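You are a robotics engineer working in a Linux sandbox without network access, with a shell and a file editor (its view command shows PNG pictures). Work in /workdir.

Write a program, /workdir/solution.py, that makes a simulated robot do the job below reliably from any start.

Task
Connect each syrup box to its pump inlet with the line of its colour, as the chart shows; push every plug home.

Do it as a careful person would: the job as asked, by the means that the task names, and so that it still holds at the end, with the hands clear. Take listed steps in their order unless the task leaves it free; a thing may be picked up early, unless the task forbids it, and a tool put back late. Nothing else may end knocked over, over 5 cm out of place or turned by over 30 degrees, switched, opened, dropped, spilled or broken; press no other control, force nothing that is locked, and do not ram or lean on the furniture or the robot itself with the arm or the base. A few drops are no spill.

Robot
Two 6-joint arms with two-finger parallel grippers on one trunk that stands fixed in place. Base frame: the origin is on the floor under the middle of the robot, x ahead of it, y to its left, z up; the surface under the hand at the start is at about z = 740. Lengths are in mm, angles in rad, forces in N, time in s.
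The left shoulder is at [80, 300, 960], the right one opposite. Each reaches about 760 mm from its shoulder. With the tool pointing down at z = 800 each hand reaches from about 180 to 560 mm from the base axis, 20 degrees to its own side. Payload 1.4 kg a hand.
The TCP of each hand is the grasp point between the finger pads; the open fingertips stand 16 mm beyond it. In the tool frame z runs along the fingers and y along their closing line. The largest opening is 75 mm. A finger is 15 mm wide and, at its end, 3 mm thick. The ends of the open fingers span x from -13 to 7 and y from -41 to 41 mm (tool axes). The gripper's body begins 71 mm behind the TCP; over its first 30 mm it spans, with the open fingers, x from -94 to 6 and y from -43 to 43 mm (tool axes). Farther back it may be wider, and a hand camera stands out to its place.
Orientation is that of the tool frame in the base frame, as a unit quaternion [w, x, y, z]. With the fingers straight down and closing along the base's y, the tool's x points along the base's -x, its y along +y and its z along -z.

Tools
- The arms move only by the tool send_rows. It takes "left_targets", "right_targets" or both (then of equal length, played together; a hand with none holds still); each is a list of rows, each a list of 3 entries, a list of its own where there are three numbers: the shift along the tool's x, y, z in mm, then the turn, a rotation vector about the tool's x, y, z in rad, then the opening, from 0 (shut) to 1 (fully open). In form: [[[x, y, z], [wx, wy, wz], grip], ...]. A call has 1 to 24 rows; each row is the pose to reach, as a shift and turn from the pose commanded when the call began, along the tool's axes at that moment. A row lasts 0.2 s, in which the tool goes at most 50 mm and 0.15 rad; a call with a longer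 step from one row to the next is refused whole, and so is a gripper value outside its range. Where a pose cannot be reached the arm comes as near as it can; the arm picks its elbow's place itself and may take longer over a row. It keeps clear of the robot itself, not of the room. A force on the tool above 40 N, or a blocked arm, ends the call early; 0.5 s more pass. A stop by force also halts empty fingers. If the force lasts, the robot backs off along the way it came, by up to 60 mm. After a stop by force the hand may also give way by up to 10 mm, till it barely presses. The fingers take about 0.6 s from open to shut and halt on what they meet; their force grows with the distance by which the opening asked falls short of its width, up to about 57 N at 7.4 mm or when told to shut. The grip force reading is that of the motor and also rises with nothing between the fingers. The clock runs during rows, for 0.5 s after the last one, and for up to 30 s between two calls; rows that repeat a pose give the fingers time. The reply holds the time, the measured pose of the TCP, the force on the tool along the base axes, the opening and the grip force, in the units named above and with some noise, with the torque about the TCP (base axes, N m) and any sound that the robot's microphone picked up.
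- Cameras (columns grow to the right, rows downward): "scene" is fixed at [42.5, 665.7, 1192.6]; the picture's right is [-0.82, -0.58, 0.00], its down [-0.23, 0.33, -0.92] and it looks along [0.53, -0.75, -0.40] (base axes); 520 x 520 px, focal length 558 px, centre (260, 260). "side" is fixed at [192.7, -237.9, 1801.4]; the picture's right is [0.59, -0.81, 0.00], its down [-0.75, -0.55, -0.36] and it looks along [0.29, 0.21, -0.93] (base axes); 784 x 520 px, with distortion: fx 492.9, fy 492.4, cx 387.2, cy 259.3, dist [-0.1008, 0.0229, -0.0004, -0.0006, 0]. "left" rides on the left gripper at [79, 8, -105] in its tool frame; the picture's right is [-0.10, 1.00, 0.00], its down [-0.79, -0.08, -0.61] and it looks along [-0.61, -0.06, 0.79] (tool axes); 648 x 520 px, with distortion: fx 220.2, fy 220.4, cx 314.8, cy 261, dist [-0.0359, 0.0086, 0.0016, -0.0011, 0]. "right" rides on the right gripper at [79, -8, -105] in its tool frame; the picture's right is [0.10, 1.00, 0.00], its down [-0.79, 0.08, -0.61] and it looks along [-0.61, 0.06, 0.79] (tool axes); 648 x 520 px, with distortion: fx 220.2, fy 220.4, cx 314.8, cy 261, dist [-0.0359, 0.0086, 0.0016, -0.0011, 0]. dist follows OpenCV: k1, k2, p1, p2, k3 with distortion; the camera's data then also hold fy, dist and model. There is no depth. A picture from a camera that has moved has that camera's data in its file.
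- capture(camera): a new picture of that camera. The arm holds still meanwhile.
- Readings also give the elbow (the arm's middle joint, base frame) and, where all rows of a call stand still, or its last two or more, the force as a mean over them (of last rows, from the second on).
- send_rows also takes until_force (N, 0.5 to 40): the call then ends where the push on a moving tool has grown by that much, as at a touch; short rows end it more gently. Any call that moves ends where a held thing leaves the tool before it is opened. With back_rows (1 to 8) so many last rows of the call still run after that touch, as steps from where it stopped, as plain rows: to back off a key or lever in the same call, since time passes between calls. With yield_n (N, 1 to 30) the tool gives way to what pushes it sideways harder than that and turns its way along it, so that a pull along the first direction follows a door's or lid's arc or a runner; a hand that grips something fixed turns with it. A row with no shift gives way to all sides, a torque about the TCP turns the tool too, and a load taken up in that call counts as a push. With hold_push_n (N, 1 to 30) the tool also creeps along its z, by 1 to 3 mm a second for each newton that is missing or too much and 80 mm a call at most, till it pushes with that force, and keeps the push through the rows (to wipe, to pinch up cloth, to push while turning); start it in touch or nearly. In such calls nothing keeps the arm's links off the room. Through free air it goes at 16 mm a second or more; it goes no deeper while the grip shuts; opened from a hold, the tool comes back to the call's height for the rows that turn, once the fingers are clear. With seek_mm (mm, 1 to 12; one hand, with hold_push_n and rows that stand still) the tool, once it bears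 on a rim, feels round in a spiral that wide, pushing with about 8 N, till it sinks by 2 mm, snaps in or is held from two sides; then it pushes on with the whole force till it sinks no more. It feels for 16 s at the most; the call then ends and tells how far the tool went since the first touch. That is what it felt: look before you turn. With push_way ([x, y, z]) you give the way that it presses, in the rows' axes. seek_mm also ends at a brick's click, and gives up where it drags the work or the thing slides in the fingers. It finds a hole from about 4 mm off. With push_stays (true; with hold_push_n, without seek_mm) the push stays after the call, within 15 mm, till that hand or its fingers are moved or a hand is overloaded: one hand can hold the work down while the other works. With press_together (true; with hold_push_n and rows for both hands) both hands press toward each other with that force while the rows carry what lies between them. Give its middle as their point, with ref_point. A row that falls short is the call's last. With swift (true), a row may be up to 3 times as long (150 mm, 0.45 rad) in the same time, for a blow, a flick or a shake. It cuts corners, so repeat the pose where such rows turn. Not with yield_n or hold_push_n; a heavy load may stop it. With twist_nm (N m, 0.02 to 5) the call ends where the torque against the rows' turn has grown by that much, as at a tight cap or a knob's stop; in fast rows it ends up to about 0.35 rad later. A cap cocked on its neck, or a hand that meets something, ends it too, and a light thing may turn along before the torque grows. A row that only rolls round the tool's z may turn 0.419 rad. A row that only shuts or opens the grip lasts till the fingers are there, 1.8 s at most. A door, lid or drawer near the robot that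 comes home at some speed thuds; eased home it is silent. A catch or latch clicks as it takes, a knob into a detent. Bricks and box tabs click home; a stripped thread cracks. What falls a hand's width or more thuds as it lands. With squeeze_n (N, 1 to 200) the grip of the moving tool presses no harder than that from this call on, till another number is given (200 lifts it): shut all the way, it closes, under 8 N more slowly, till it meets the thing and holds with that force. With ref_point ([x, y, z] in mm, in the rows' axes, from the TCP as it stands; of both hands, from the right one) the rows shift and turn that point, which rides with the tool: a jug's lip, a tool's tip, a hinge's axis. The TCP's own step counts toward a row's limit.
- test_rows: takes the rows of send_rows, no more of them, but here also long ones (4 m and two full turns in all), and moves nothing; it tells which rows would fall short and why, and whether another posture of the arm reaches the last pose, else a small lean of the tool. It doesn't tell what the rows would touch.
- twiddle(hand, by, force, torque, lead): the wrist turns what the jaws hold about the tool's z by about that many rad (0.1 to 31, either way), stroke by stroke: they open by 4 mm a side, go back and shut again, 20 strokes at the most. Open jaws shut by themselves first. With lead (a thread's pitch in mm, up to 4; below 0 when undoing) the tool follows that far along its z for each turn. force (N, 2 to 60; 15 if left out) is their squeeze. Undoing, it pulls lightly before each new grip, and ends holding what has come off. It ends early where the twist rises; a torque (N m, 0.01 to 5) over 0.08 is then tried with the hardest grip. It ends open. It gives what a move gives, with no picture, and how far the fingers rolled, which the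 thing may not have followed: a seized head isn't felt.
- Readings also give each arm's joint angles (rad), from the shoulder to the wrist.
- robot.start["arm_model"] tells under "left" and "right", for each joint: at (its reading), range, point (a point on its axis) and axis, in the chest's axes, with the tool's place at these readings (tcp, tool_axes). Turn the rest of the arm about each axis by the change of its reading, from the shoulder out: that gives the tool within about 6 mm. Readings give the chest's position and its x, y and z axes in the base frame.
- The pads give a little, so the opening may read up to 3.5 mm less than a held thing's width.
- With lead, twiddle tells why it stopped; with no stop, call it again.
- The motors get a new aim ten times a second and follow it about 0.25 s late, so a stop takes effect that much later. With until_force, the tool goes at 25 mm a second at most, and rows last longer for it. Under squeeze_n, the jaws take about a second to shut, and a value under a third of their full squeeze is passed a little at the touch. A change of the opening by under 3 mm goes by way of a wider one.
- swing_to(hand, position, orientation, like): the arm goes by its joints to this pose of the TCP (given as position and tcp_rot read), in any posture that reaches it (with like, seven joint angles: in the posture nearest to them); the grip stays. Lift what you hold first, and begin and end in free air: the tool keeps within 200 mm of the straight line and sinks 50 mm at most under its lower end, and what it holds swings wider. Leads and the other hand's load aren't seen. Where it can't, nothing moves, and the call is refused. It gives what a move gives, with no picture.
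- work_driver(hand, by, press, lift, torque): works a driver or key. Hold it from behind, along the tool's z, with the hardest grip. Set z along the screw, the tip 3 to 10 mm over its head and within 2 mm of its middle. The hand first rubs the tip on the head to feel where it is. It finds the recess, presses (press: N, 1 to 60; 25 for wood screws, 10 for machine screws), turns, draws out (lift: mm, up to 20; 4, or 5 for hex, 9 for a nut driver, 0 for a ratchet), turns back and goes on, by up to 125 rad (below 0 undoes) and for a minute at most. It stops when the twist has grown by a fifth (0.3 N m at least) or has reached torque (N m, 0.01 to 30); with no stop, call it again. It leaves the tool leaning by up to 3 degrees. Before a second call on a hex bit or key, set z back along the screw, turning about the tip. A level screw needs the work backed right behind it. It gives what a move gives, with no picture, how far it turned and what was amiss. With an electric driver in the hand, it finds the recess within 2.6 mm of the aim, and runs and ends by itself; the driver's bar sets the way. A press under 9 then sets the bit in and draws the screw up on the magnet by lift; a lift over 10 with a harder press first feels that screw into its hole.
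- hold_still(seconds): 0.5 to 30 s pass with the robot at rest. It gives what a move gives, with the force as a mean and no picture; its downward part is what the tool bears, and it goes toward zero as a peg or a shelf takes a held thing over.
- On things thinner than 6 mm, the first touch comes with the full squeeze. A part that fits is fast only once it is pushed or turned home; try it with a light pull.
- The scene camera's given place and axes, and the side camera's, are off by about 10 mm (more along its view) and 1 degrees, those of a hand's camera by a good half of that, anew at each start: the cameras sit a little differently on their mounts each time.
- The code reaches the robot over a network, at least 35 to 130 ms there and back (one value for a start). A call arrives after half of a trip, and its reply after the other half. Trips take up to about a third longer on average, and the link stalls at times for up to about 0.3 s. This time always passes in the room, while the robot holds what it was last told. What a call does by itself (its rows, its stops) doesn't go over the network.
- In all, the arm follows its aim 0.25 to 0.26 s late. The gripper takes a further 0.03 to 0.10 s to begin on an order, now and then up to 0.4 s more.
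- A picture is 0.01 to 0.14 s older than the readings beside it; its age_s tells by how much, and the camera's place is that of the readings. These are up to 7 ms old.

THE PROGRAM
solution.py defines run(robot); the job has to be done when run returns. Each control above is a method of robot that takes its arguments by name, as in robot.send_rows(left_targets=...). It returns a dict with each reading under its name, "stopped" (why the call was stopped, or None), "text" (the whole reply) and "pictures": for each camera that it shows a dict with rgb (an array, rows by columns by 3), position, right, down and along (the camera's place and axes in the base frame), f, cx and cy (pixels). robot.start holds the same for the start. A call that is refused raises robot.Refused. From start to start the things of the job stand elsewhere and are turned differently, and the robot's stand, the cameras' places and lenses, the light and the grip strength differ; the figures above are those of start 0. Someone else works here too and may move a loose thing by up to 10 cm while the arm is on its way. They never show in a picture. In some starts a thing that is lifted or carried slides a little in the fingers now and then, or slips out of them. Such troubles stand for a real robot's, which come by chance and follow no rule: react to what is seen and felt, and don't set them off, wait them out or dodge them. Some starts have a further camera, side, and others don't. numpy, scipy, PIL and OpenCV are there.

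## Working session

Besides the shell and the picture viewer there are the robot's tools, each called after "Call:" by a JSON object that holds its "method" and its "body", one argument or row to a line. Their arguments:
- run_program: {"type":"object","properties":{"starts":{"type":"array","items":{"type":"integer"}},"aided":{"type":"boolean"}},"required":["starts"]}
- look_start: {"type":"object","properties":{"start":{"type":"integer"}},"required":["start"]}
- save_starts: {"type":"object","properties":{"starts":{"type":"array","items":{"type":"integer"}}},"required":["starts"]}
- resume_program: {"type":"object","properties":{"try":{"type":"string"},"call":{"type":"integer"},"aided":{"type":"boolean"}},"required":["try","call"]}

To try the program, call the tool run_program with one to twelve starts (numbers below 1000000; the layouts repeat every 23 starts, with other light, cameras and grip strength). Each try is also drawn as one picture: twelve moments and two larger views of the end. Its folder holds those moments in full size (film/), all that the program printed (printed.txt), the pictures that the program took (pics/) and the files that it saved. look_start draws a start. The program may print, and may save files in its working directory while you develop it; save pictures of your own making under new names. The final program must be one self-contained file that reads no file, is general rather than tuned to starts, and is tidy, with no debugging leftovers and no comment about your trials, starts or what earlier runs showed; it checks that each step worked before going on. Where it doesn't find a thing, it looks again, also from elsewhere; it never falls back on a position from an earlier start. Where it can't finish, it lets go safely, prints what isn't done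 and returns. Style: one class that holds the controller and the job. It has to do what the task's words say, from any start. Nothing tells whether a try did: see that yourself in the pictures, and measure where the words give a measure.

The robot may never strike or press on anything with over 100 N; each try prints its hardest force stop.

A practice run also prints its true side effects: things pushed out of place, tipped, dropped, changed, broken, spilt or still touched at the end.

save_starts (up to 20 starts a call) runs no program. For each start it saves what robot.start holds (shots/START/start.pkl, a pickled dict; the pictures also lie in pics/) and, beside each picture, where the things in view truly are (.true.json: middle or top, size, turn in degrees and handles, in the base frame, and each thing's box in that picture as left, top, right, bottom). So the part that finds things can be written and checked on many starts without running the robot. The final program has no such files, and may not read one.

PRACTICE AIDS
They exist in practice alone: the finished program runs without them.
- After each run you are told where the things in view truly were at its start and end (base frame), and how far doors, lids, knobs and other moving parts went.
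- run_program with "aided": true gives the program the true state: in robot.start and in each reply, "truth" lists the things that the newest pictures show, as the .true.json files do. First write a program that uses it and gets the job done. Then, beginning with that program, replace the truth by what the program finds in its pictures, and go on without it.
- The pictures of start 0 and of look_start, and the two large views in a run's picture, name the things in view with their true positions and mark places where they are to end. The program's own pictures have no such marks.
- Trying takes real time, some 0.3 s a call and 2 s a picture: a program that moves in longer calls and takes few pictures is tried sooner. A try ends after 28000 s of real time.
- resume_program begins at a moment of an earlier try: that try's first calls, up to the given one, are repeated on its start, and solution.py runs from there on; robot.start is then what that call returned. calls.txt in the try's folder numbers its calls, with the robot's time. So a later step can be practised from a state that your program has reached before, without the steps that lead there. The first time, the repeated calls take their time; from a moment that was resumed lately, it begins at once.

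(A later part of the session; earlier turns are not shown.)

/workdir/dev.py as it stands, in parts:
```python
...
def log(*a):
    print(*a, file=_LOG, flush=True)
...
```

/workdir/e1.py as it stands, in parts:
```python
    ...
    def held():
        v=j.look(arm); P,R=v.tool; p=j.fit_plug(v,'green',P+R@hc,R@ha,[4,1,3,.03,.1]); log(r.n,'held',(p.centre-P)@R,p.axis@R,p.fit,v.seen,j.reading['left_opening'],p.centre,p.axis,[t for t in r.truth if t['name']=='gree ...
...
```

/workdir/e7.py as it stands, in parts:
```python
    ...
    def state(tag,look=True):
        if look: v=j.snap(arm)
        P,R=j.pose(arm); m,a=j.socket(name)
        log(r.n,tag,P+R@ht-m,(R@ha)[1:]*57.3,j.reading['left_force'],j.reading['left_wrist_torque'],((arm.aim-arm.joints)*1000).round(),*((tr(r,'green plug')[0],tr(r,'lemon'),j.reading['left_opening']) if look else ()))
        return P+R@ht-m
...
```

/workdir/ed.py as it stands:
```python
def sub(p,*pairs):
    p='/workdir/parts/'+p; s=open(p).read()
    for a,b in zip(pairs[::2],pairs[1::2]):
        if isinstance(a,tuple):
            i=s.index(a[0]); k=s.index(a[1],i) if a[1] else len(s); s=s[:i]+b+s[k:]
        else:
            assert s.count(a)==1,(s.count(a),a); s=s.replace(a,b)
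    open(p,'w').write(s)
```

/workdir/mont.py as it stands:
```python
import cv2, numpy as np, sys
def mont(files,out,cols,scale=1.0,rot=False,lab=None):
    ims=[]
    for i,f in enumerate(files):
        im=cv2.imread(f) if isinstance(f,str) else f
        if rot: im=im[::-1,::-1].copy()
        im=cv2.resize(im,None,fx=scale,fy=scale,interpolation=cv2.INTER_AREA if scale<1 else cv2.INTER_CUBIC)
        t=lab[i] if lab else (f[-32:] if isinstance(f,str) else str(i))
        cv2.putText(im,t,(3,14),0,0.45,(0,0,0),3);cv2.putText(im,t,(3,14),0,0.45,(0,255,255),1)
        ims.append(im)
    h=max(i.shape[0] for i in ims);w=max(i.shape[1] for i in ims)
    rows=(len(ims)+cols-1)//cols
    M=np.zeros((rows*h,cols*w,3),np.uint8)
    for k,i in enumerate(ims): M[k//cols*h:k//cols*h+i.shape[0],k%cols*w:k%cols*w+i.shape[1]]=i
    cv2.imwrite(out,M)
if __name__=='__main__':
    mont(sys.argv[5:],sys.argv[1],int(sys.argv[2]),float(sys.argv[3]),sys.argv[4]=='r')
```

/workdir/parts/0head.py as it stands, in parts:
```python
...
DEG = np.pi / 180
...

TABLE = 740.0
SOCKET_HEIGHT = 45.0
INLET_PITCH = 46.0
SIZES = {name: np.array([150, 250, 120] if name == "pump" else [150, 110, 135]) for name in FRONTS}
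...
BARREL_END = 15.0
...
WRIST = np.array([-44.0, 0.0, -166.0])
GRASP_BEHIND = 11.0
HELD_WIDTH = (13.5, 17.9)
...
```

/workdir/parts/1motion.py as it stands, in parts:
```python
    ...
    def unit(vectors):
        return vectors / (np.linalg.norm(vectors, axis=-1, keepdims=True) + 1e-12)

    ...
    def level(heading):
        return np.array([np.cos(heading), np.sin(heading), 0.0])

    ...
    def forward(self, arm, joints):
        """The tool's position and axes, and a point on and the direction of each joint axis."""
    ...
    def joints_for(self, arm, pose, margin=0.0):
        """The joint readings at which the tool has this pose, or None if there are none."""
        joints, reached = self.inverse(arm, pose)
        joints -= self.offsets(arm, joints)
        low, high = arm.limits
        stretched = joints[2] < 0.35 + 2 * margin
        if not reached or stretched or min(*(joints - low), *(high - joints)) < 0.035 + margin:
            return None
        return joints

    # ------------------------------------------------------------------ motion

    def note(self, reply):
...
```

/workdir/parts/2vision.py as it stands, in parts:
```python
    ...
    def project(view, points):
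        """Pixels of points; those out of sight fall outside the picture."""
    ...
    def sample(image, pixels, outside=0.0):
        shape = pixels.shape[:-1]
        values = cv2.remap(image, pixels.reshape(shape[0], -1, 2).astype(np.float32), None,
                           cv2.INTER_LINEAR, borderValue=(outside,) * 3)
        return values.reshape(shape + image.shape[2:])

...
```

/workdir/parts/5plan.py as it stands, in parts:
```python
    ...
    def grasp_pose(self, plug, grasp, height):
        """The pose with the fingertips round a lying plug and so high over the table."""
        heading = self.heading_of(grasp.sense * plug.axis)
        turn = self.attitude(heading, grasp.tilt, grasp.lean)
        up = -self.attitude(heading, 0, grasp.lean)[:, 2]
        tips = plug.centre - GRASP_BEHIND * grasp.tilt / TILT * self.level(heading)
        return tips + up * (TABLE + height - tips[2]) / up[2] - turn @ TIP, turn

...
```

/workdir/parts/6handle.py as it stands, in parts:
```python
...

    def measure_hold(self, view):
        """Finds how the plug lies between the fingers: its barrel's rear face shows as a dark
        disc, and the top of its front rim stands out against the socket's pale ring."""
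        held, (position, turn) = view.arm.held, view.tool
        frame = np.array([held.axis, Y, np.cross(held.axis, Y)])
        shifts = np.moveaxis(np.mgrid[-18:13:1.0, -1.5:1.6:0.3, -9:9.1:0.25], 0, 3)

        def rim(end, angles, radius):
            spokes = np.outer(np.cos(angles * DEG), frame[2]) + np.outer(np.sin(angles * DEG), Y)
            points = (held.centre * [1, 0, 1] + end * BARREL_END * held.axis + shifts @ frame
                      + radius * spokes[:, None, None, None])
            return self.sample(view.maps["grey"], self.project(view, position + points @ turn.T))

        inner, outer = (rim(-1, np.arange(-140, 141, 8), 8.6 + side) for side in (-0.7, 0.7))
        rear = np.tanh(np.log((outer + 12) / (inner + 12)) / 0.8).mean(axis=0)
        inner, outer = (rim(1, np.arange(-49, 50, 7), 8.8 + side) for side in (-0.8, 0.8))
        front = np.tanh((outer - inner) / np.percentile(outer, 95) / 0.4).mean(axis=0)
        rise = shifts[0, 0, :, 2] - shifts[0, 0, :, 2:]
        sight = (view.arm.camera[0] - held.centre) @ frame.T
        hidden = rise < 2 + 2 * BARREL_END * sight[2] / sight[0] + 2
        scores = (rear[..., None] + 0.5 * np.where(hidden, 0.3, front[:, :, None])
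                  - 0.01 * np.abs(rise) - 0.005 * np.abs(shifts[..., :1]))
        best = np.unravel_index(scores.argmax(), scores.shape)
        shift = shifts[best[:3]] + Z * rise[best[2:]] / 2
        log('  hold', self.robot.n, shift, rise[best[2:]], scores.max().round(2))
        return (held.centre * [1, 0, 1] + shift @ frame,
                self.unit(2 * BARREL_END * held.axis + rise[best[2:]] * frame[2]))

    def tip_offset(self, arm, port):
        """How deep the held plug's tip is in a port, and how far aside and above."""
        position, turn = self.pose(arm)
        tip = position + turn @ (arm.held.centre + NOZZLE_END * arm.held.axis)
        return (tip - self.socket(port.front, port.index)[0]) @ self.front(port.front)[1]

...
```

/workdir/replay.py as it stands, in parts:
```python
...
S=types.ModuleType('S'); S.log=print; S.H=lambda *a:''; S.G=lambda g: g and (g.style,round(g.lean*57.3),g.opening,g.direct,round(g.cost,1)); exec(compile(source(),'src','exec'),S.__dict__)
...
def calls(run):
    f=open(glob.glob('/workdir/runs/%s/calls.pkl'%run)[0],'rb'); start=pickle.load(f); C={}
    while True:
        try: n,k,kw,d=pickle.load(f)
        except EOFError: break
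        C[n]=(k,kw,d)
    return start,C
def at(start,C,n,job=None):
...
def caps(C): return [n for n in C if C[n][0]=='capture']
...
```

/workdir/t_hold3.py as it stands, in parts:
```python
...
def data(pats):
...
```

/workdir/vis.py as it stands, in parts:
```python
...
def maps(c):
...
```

View /workdir/tmp/a.jpg

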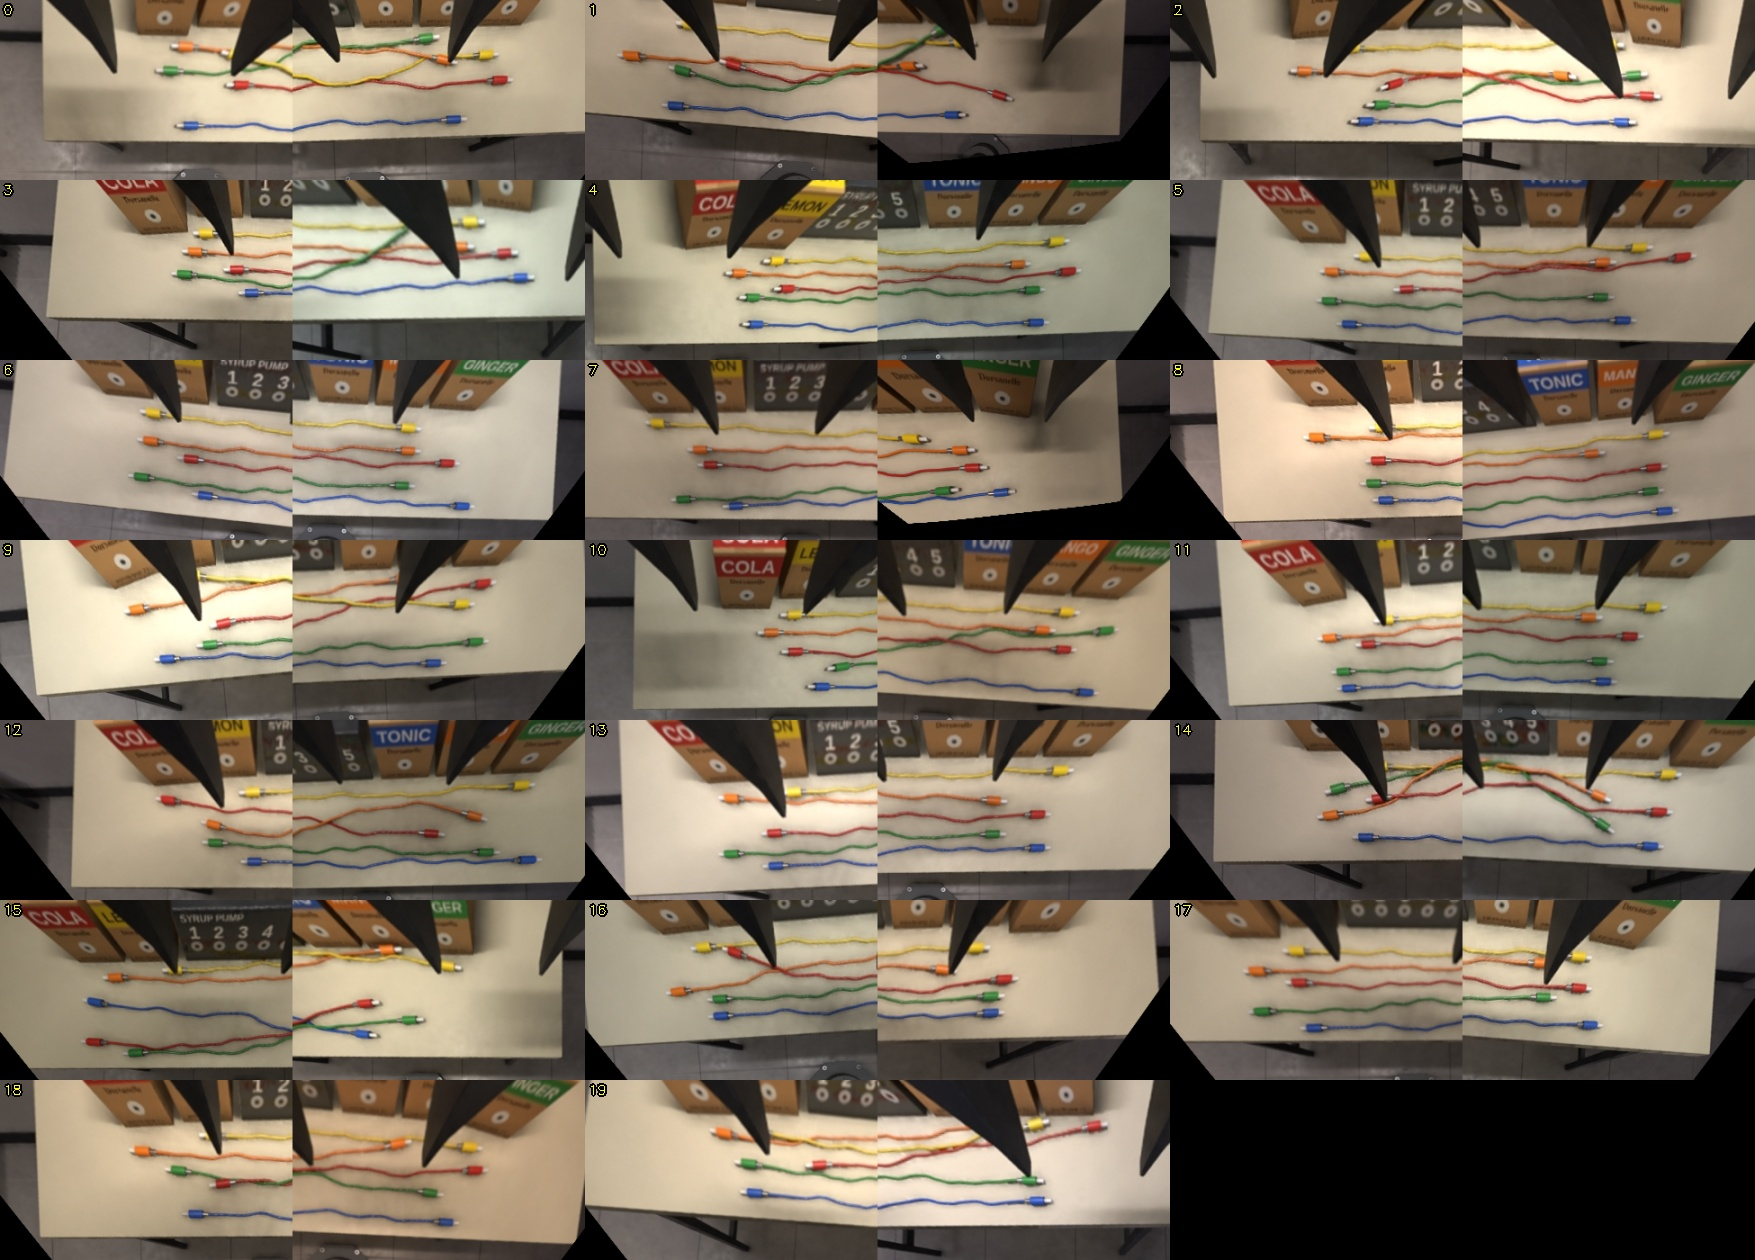

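```bash
cd /workdir && sed -n 58,93p runs/013_start0/calls.txt | cut -c1-110; cat > /tmp/p.py <<'E'
from ed import sub
sub('0head.py','GRASP_BEHIND = 11.0','GRASP_BEHIND = 10.0','TABLE = 740.0\n','TABLE = 740.0\nTRUNK_LIMIT = 192.0  # the least x of a hand camera\n')
sub('1motion.py','''            return None
        return joints

''','''            return None
        position, turn = self.forward(arm, joints)[:2]
        return joints if (position + turn @ arm.camera[0])[0] > TRUNK_LIMIT else None

''')
E
PYTHONPATH=. python3 /tmp/p.py
cat > t_cov.py <<'E'
from replay import *
start,C=calls('013_start0'); j,arm=at(start,C,caps(C)[14]); arm=j.arms['left']; j.state[:26]=0; arm.slack*=0
for tilt,lean in ((40,0),(40,-20),(40,20),(10,0)):
  print('tilt',tilt,'lean',lean)
  for x in (510,450,390,330,280):
    o=[]
    for y in (550,400,250,100,-50,-180):
        ok=[h for h in range(-180,180,10) if j.joints_for(arm,j.grasp_pose(S.Record(centre=np.array([x,y,749.]),axis=j.level(h*S.DEG)),S.Record(sense=1,tilt=tilt*S.DEG,lean=lean*S.DEG,skew=0),0),0.02) is not None]
        runs=np.split(ok,np.flatnonzero(np.diff(ok)>10)+1) if ok else []
        o.append('%-20s'%(','.join('%d..%d'%(r[0],r[-1]) for r in runs)))
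    print(x,*o)
print(arm.limits)
E
python3 t_cov.py
```

```text
58 86.5 s send_rows
59 86.6 s capture
60 88.2 s send_rows
61 88.2 s capture
62 92.2 s send_rows
63 92.3 s capture
64 94.4 s send_rows
65 96.4 s send_rows
66 97.5 s send_rows
67 99.7 s send_rows
68 103.7 s send_rows
69 103.7 s capture
70 105.6 s send_rows
71 107.8 s send_rows
72 107.9 s capture
73 110.4 s send_rows
74 110.5 s capture
75 112.9 s send_rows
76 113.7 s send_rows
77 114.7 s send_rows
78 115.4 s send_rows
79 116.4 s send_rows
80 117.2 s send_rows
81 118.1 s send_rows
82 119.6 s send_rows
83 120.5 s swing_to
84 121.3 s send_rows
85 122.4 s send_rows
86 124.2 s send_rows
87 127.0 s send_rows
88 128.2 s send_rows
89 128.2 s capture
90 129.7 s send_rows
91 129.8 s capture
92 134.0 s send_rows
93 134.1 s capture
tilt 40 lean 0
510 -60..110             -80..110             -100..90             -120..70             -100..30             -70..-30            
450 -60..130             -80..110             -100..80             -120..70             -120..40             -100..-10           
390 -60..130             -70..110             -100..80             -120..60             -140..50             -120..0             
330 -50..-20,30..130     -70..-20,30..110     -100..-20,30..80     -130..-20,30..50     -150..-20,30..40     -130..-20           
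280 60..140              -60..-50,60..110     -100..-50,60..70     -130..-50            -150..-50            -150..-50           
tilt 40 lean -20
510 -30..120             -60..100             -80..80              -90..70              -80..60              -50..10             
450 -40..120             -70..100             -100..80             -100..60             -90..50              -70..30             
390 -50..130             -80..100             -110..80             -120..60             -110..40             -90..30             
330 -50..-20,30..130     -80..-20,30..100     -110..-20,30..70     -130..-20,30..50     -130..-20,30..40     -100..-20,30..30    
280 -50..-50,70..130     -70..-50,90..100     -110..-50            -140..-50            -140..-50            -120..-50           
tilt 40 lean 20
510 -60..80              -80..80              -100..70             -120..40             -130..0              -110..-40           
450 -60..100             -70..100             -100..80             -120..50             -130..10             -130..-30           
390 -50..120             -70..110             -90..90              -120..60             -140..20             -150..-20           
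330 -40..-20,20..140     -60..-20,20..120     -90..-50,-30..-20,20..80 -120..-20,20..60     -140..-20,20..20     -150..-20           
280 60..150              60..120              -90..-80,60..80      -130..-60            -150..-60            -160..-60           
tilt 10 lean 0
510 -80..140             -100..120            -120..100            -140..90                                                      
450 -80..140             -100..130            -120..100            -140..80             -150..70                                 
390 -70..150             -90..130             -120..100            -140..80             -160..60                                 
330 -70..150             -90..130             -120..100            -150..80             -160..60                                 
280 -60..-20,30..160     -90..-20,30..140     -130..-20,30..100    -150..-20,30..70     -170..-20,30..50     -180..-20,30..50    
[[-2.58 -1.54  0.03 -1.54  0.03 -2.06]
 [ 3.02  2.06  3.05  1.54  3.11  2.06]]
```

```bash
cd /workdir && cat t_hold3.py
```

```text
from replay import *
import re,os
S.log=lambda *a: None
S.RR,S.RF,S.PR,S.PA=eval(os.environ.get("P","8.6,8.8,.01,.005"))
def data(pats):
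    D=[]
    for run in sorted(r for p in pats for r in glob.glob('runs/'+p)):
        f='tmp/hold3_%s.pkl'%run[5:]
        if not os.path.exists(f):
            start,C=calls(run[5:]); txt=open(run+'/log.txt').read(); d=[]
            for blk in txt.split('HANDLE ')[1:]:
                t=blk.split(); m=re.search(r'DONE (\d+)',blk)
                if not m: continue
                blk=blk[blk.rindex(' present '):]
                ns=list(map(int,re.findall(r'(?:present|gap \d+) (\d+)',blk)))
                j,arm=at(start,C,ns[-1]); port=[p for p in j.ports if p.colour==t[2] and p.front==t[3]][0]
                j.loosen(port.front,.5,.005); j.look(arm); e=int(m[1]); fx=j.front(port.front)[0][0]-j.row()
                while C[e][0]=='capture' or C[e][2][arm.name+'_opening']>19: e-=1
                j.note(C[e][2]); P,R=j.pose(arm); mo,w=j.socket(port.front,port.index); tip=(mo+16.3*w-P)@R
                if fx<-12: continue
                held=at(start,C,ns[0])[1].held; vs=[]
                for n in ns[:3]:
                    j,v=view_at(start,C,n,False); v.arm.held=held; v.maps={k:v.maps[k].astype('f4') for k in ('grey',)}; v.tag='%s %d'%(run[14:],n); del v.hand,v.hidden; v.rgb=v.rgb.astype('f2'); vs.append(v)
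                d.append((tip,vs))
            pickle.dump(d,open(f,'wb'))
        D+=pickle.load(open(f,'rb'))
    return D
if __name__=='__main__':
    D=data(sys.argv[1:]); start,C=calls('011_start1'); j,_=at(start,C,6); ims=[];lab=[];E=[]
    for tip,vs in D:
        h=vs[0].arm.held; F=np.array([h.axis,S.Y,np.cross(h.axis,S.Y)]); e=list(F@(h.centre+31*h.axis-tip))
        for v in vs:
            v.rgb=v.rgb.astype('f4'); c,a=j.measure_hold(v)[:2]; P,R=v.tool; e+=list(F@(c+31*a-tip))
            up=np.cross(a,S.Y); sp=S.SPOKES[:,1:]@[S.Y,up]
            pts=np.vstack([c+al*a+r*sp for al,r in((15,9),(-15,9))])@R.T+P
            q=j.project(v,P+R@c).astype(int); v.rgb=255*(v.rgb/255).clip(0,1)**.7
            if abs(e[-1])>1.8 or abs(e[-3])>4.5: ims.append(show(v,pts[::2],sc=3,crop=(q[0]-35,q[1]-40,q[0]+35,q[1]+35))); lab.append(v.tag+' %.0f %.1f %.1f'%tuple(e[-3:]))
        E.append(e)
    E=np.array(E); print('prior, present, gap11, gap5'); print(np.median(E,0)); print(E.std(0)); print(np.abs(E-np.median(E,0)).max(0)); print(len(E),len(ims))
    if ims: mont(ims[:32],'tmp/a.jpg',8,1,lab=lab)
```

```bash
cd /workdir && cat > /tmp/p.py <<'E'
from ed import sub
sub('6handle.py',('    def measure_hold','    def tip_offset'),'''    def measure_hold(self, view, pitch=False):
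        """Finds how the plug lies between the fingers. Its barrel's rear face shows as a dark
        disc; for its pitch, the top of its front rim has to stand before a socket's pale ring."""
        held, (position, turn) = view.arm.held, view.tool
        frame = np.array([held.axis, Y, np.cross(held.axis, Y)])
        middle = held.centre * [1, 0, 1]
        shifts = np.moveaxis(np.mgrid[-18:13:2.0, -1.5:1.6:0.3, -9:9.1:0.25], 0, 3)

        def rim(end, angles, radius):
            spokes = np.outer(np.cos(angles * DEG), frame[2]) + np.outer(np.sin(angles * DEG), Y)
            points = (middle + end * BARREL_END * held.axis + shifts @ frame
                      + radius * spokes[:, None, None, None])
            return self.sample(view.maps["grey"], self.project(view, position + points @ turn.T))

        inner, outer = (rim(-1, np.arange(-140, 141, 8), radius) for radius in (7.9, 9.3))
        rear = np.tanh(np.log((outer + 12) / (inner + 12)) / 0.8).mean(axis=0)
        inner, outer = (rim(1, np.arange(-49, 50, 7), radius) for radius in (8.0, 9.6))
        front = np.tanh((outer - inner) / np.percentile(outer, 95) / 0.4).mean(axis=0)
        rise = shifts[0, 0, :, 2] - shifts[0, 0, :, 2:]
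        sight = (view.arm.camera[0] - middle) @ frame.T
        hidden = rise < 4 + 2 * BARREL_END * sight[2] / sight[0]
        scores = (rear[..., None] + 0.5 * pitch * np.where(hidden, 0.3, front[:, :, None])
                  - PR * np.abs(rise) - PA * np.abs(shifts[..., :1]))
        best = np.unravel_index(scores.argmax(), scores.shape)
        log('  hold', self.robot.n, shifts[best[:3]], rise[best[2:]], scores.max().round(2))
        held.centre = middle + (shifts[best[:3]] + Z * rise[best[2:]] / 2) @ frame
        held.axis = self.unit(2 * BARREL_END * held.axis + rise[best[2:]] * frame[2])

''')
E
PYTHONPATH=. python3 /tmp/p.py
cat > t_hold4.py <<'E'
from t_hold3 import *
import copy
D=data(sys.argv[1:]); start,C=calls('011_start1'); j,_=at(start,C,6)
for S.PR,S.PA in [(.01,.005),(.01,.015),(.01,.03),(.02,.015),(.03,.015),(.02,1)]:
    E=[]
    for tip,vs in D:
        h0=vs[0].arm.held; h=copy.deepcopy(h0); F=np.array([h.axis,S.Y,np.cross(h.axis,S.Y)]); e=list(F@(h.centre+31*h.axis-tip))
        for v,p in zip(vs[::2],(0,1)):
            v.arm.held=h; j.measure_hold(v,p); v.arm.held=h0; e+=list(F@(h.centre+31*h.axis-tip))
        E.append(e+[57.3*h.axis@F[2]])
    E=np.array(E); print(S.PR,S.PA); print(np.median(E,0)); print(E.std(0)); print(np.abs(E-np.median(E,0)).max(0))
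print(E[:,-1].round(),E[:,-2].round(1))
E
python3 t_hold4.py '013*'
```

```text
0.01 0.005
[ 0.17  0.01  0.57  1.49  0.36 -0.05  2.02  0.31  0.24  0.  ]
[2.22 0.78 0.93 2.52 0.96 1.78 2.56 0.89 0.67 1.58]
[6.5  1.84 3.65 7.56 2.59 9.16 7.   2.74 1.91 6.17]
0.01 0.015
[0.17 0.01 0.57 0.17 0.36 0.33 0.17 0.25 0.33 0.  ]
[2.22 0.78 0.93 2.09 0.89 1.74 2.5  0.84 0.71 1.42]
[6.5  1.84 3.65 4.82 2.59 8.78 6.86 2.39 2.07 6.17]
0.01 0.03
[0.17 0.01 0.57 0.17 0.31 0.38 0.17 0.25 0.37 0.  ]
[2.22 0.78 0.93 2.22 0.9  1.74 2.22 0.83 0.76 1.49]
[6.5  1.84 3.65 6.5  2.64 8.74 6.51 2.09 2.43 6.64]
0.02 0.015
[0.17 0.01 0.57 0.17 0.36 0.33 0.17 0.31 0.25 0.  ]
[2.22 0.78 0.93 2.09 0.89 1.74 2.51 0.84 0.79 0.68]
[6.5  1.84 3.65 4.82 2.59 8.78 6.86 2.44 3.34 2.39]
0.03 0.015
[0.17 0.01 0.57 0.17 0.36 0.33 0.17 0.31 0.26 0.  ]
[2.22 0.78 0.93 2.09 0.89 1.74 2.37 0.84 0.86 0.56]
[6.5  1.84 3.65 4.82 2.59 8.78 5.76 2.44 3.72 2.39]
0.02 1
[0.17 0.01 0.57 0.17 0.31 0.38 0.17 0.25 0.26 0.  ]
[2.22 0.78 0.93 2.22 0.9  1.74 2.22 0.83 0.85 0.68]
[6.5  1.84 3.65 6.5  2.64 8.74 6.5  2.09 3.7  2.39]
[-0.  0.  0. -0.  0.  0.  0.  0.  0.  1.  0. -0.  0. -1.  2. -0.  0. -0.  0. -0. -0. -0. -0.  0. -0.  1.  0.  0.  0.  0. -0. -1.  1.] [ 0.9  0.4 -0.   0.8  0.9  0.2  0.7  1.6  0.2 -0.8  0.2  0.7  0.5 -0.1  1.7  0.3  0.4  0.  -0.   0.3  0.1  0.1  0.1  0.3  1.1  0.2 -0.   0.7  0.3  0.2 -0.1  4.   2.4]
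```

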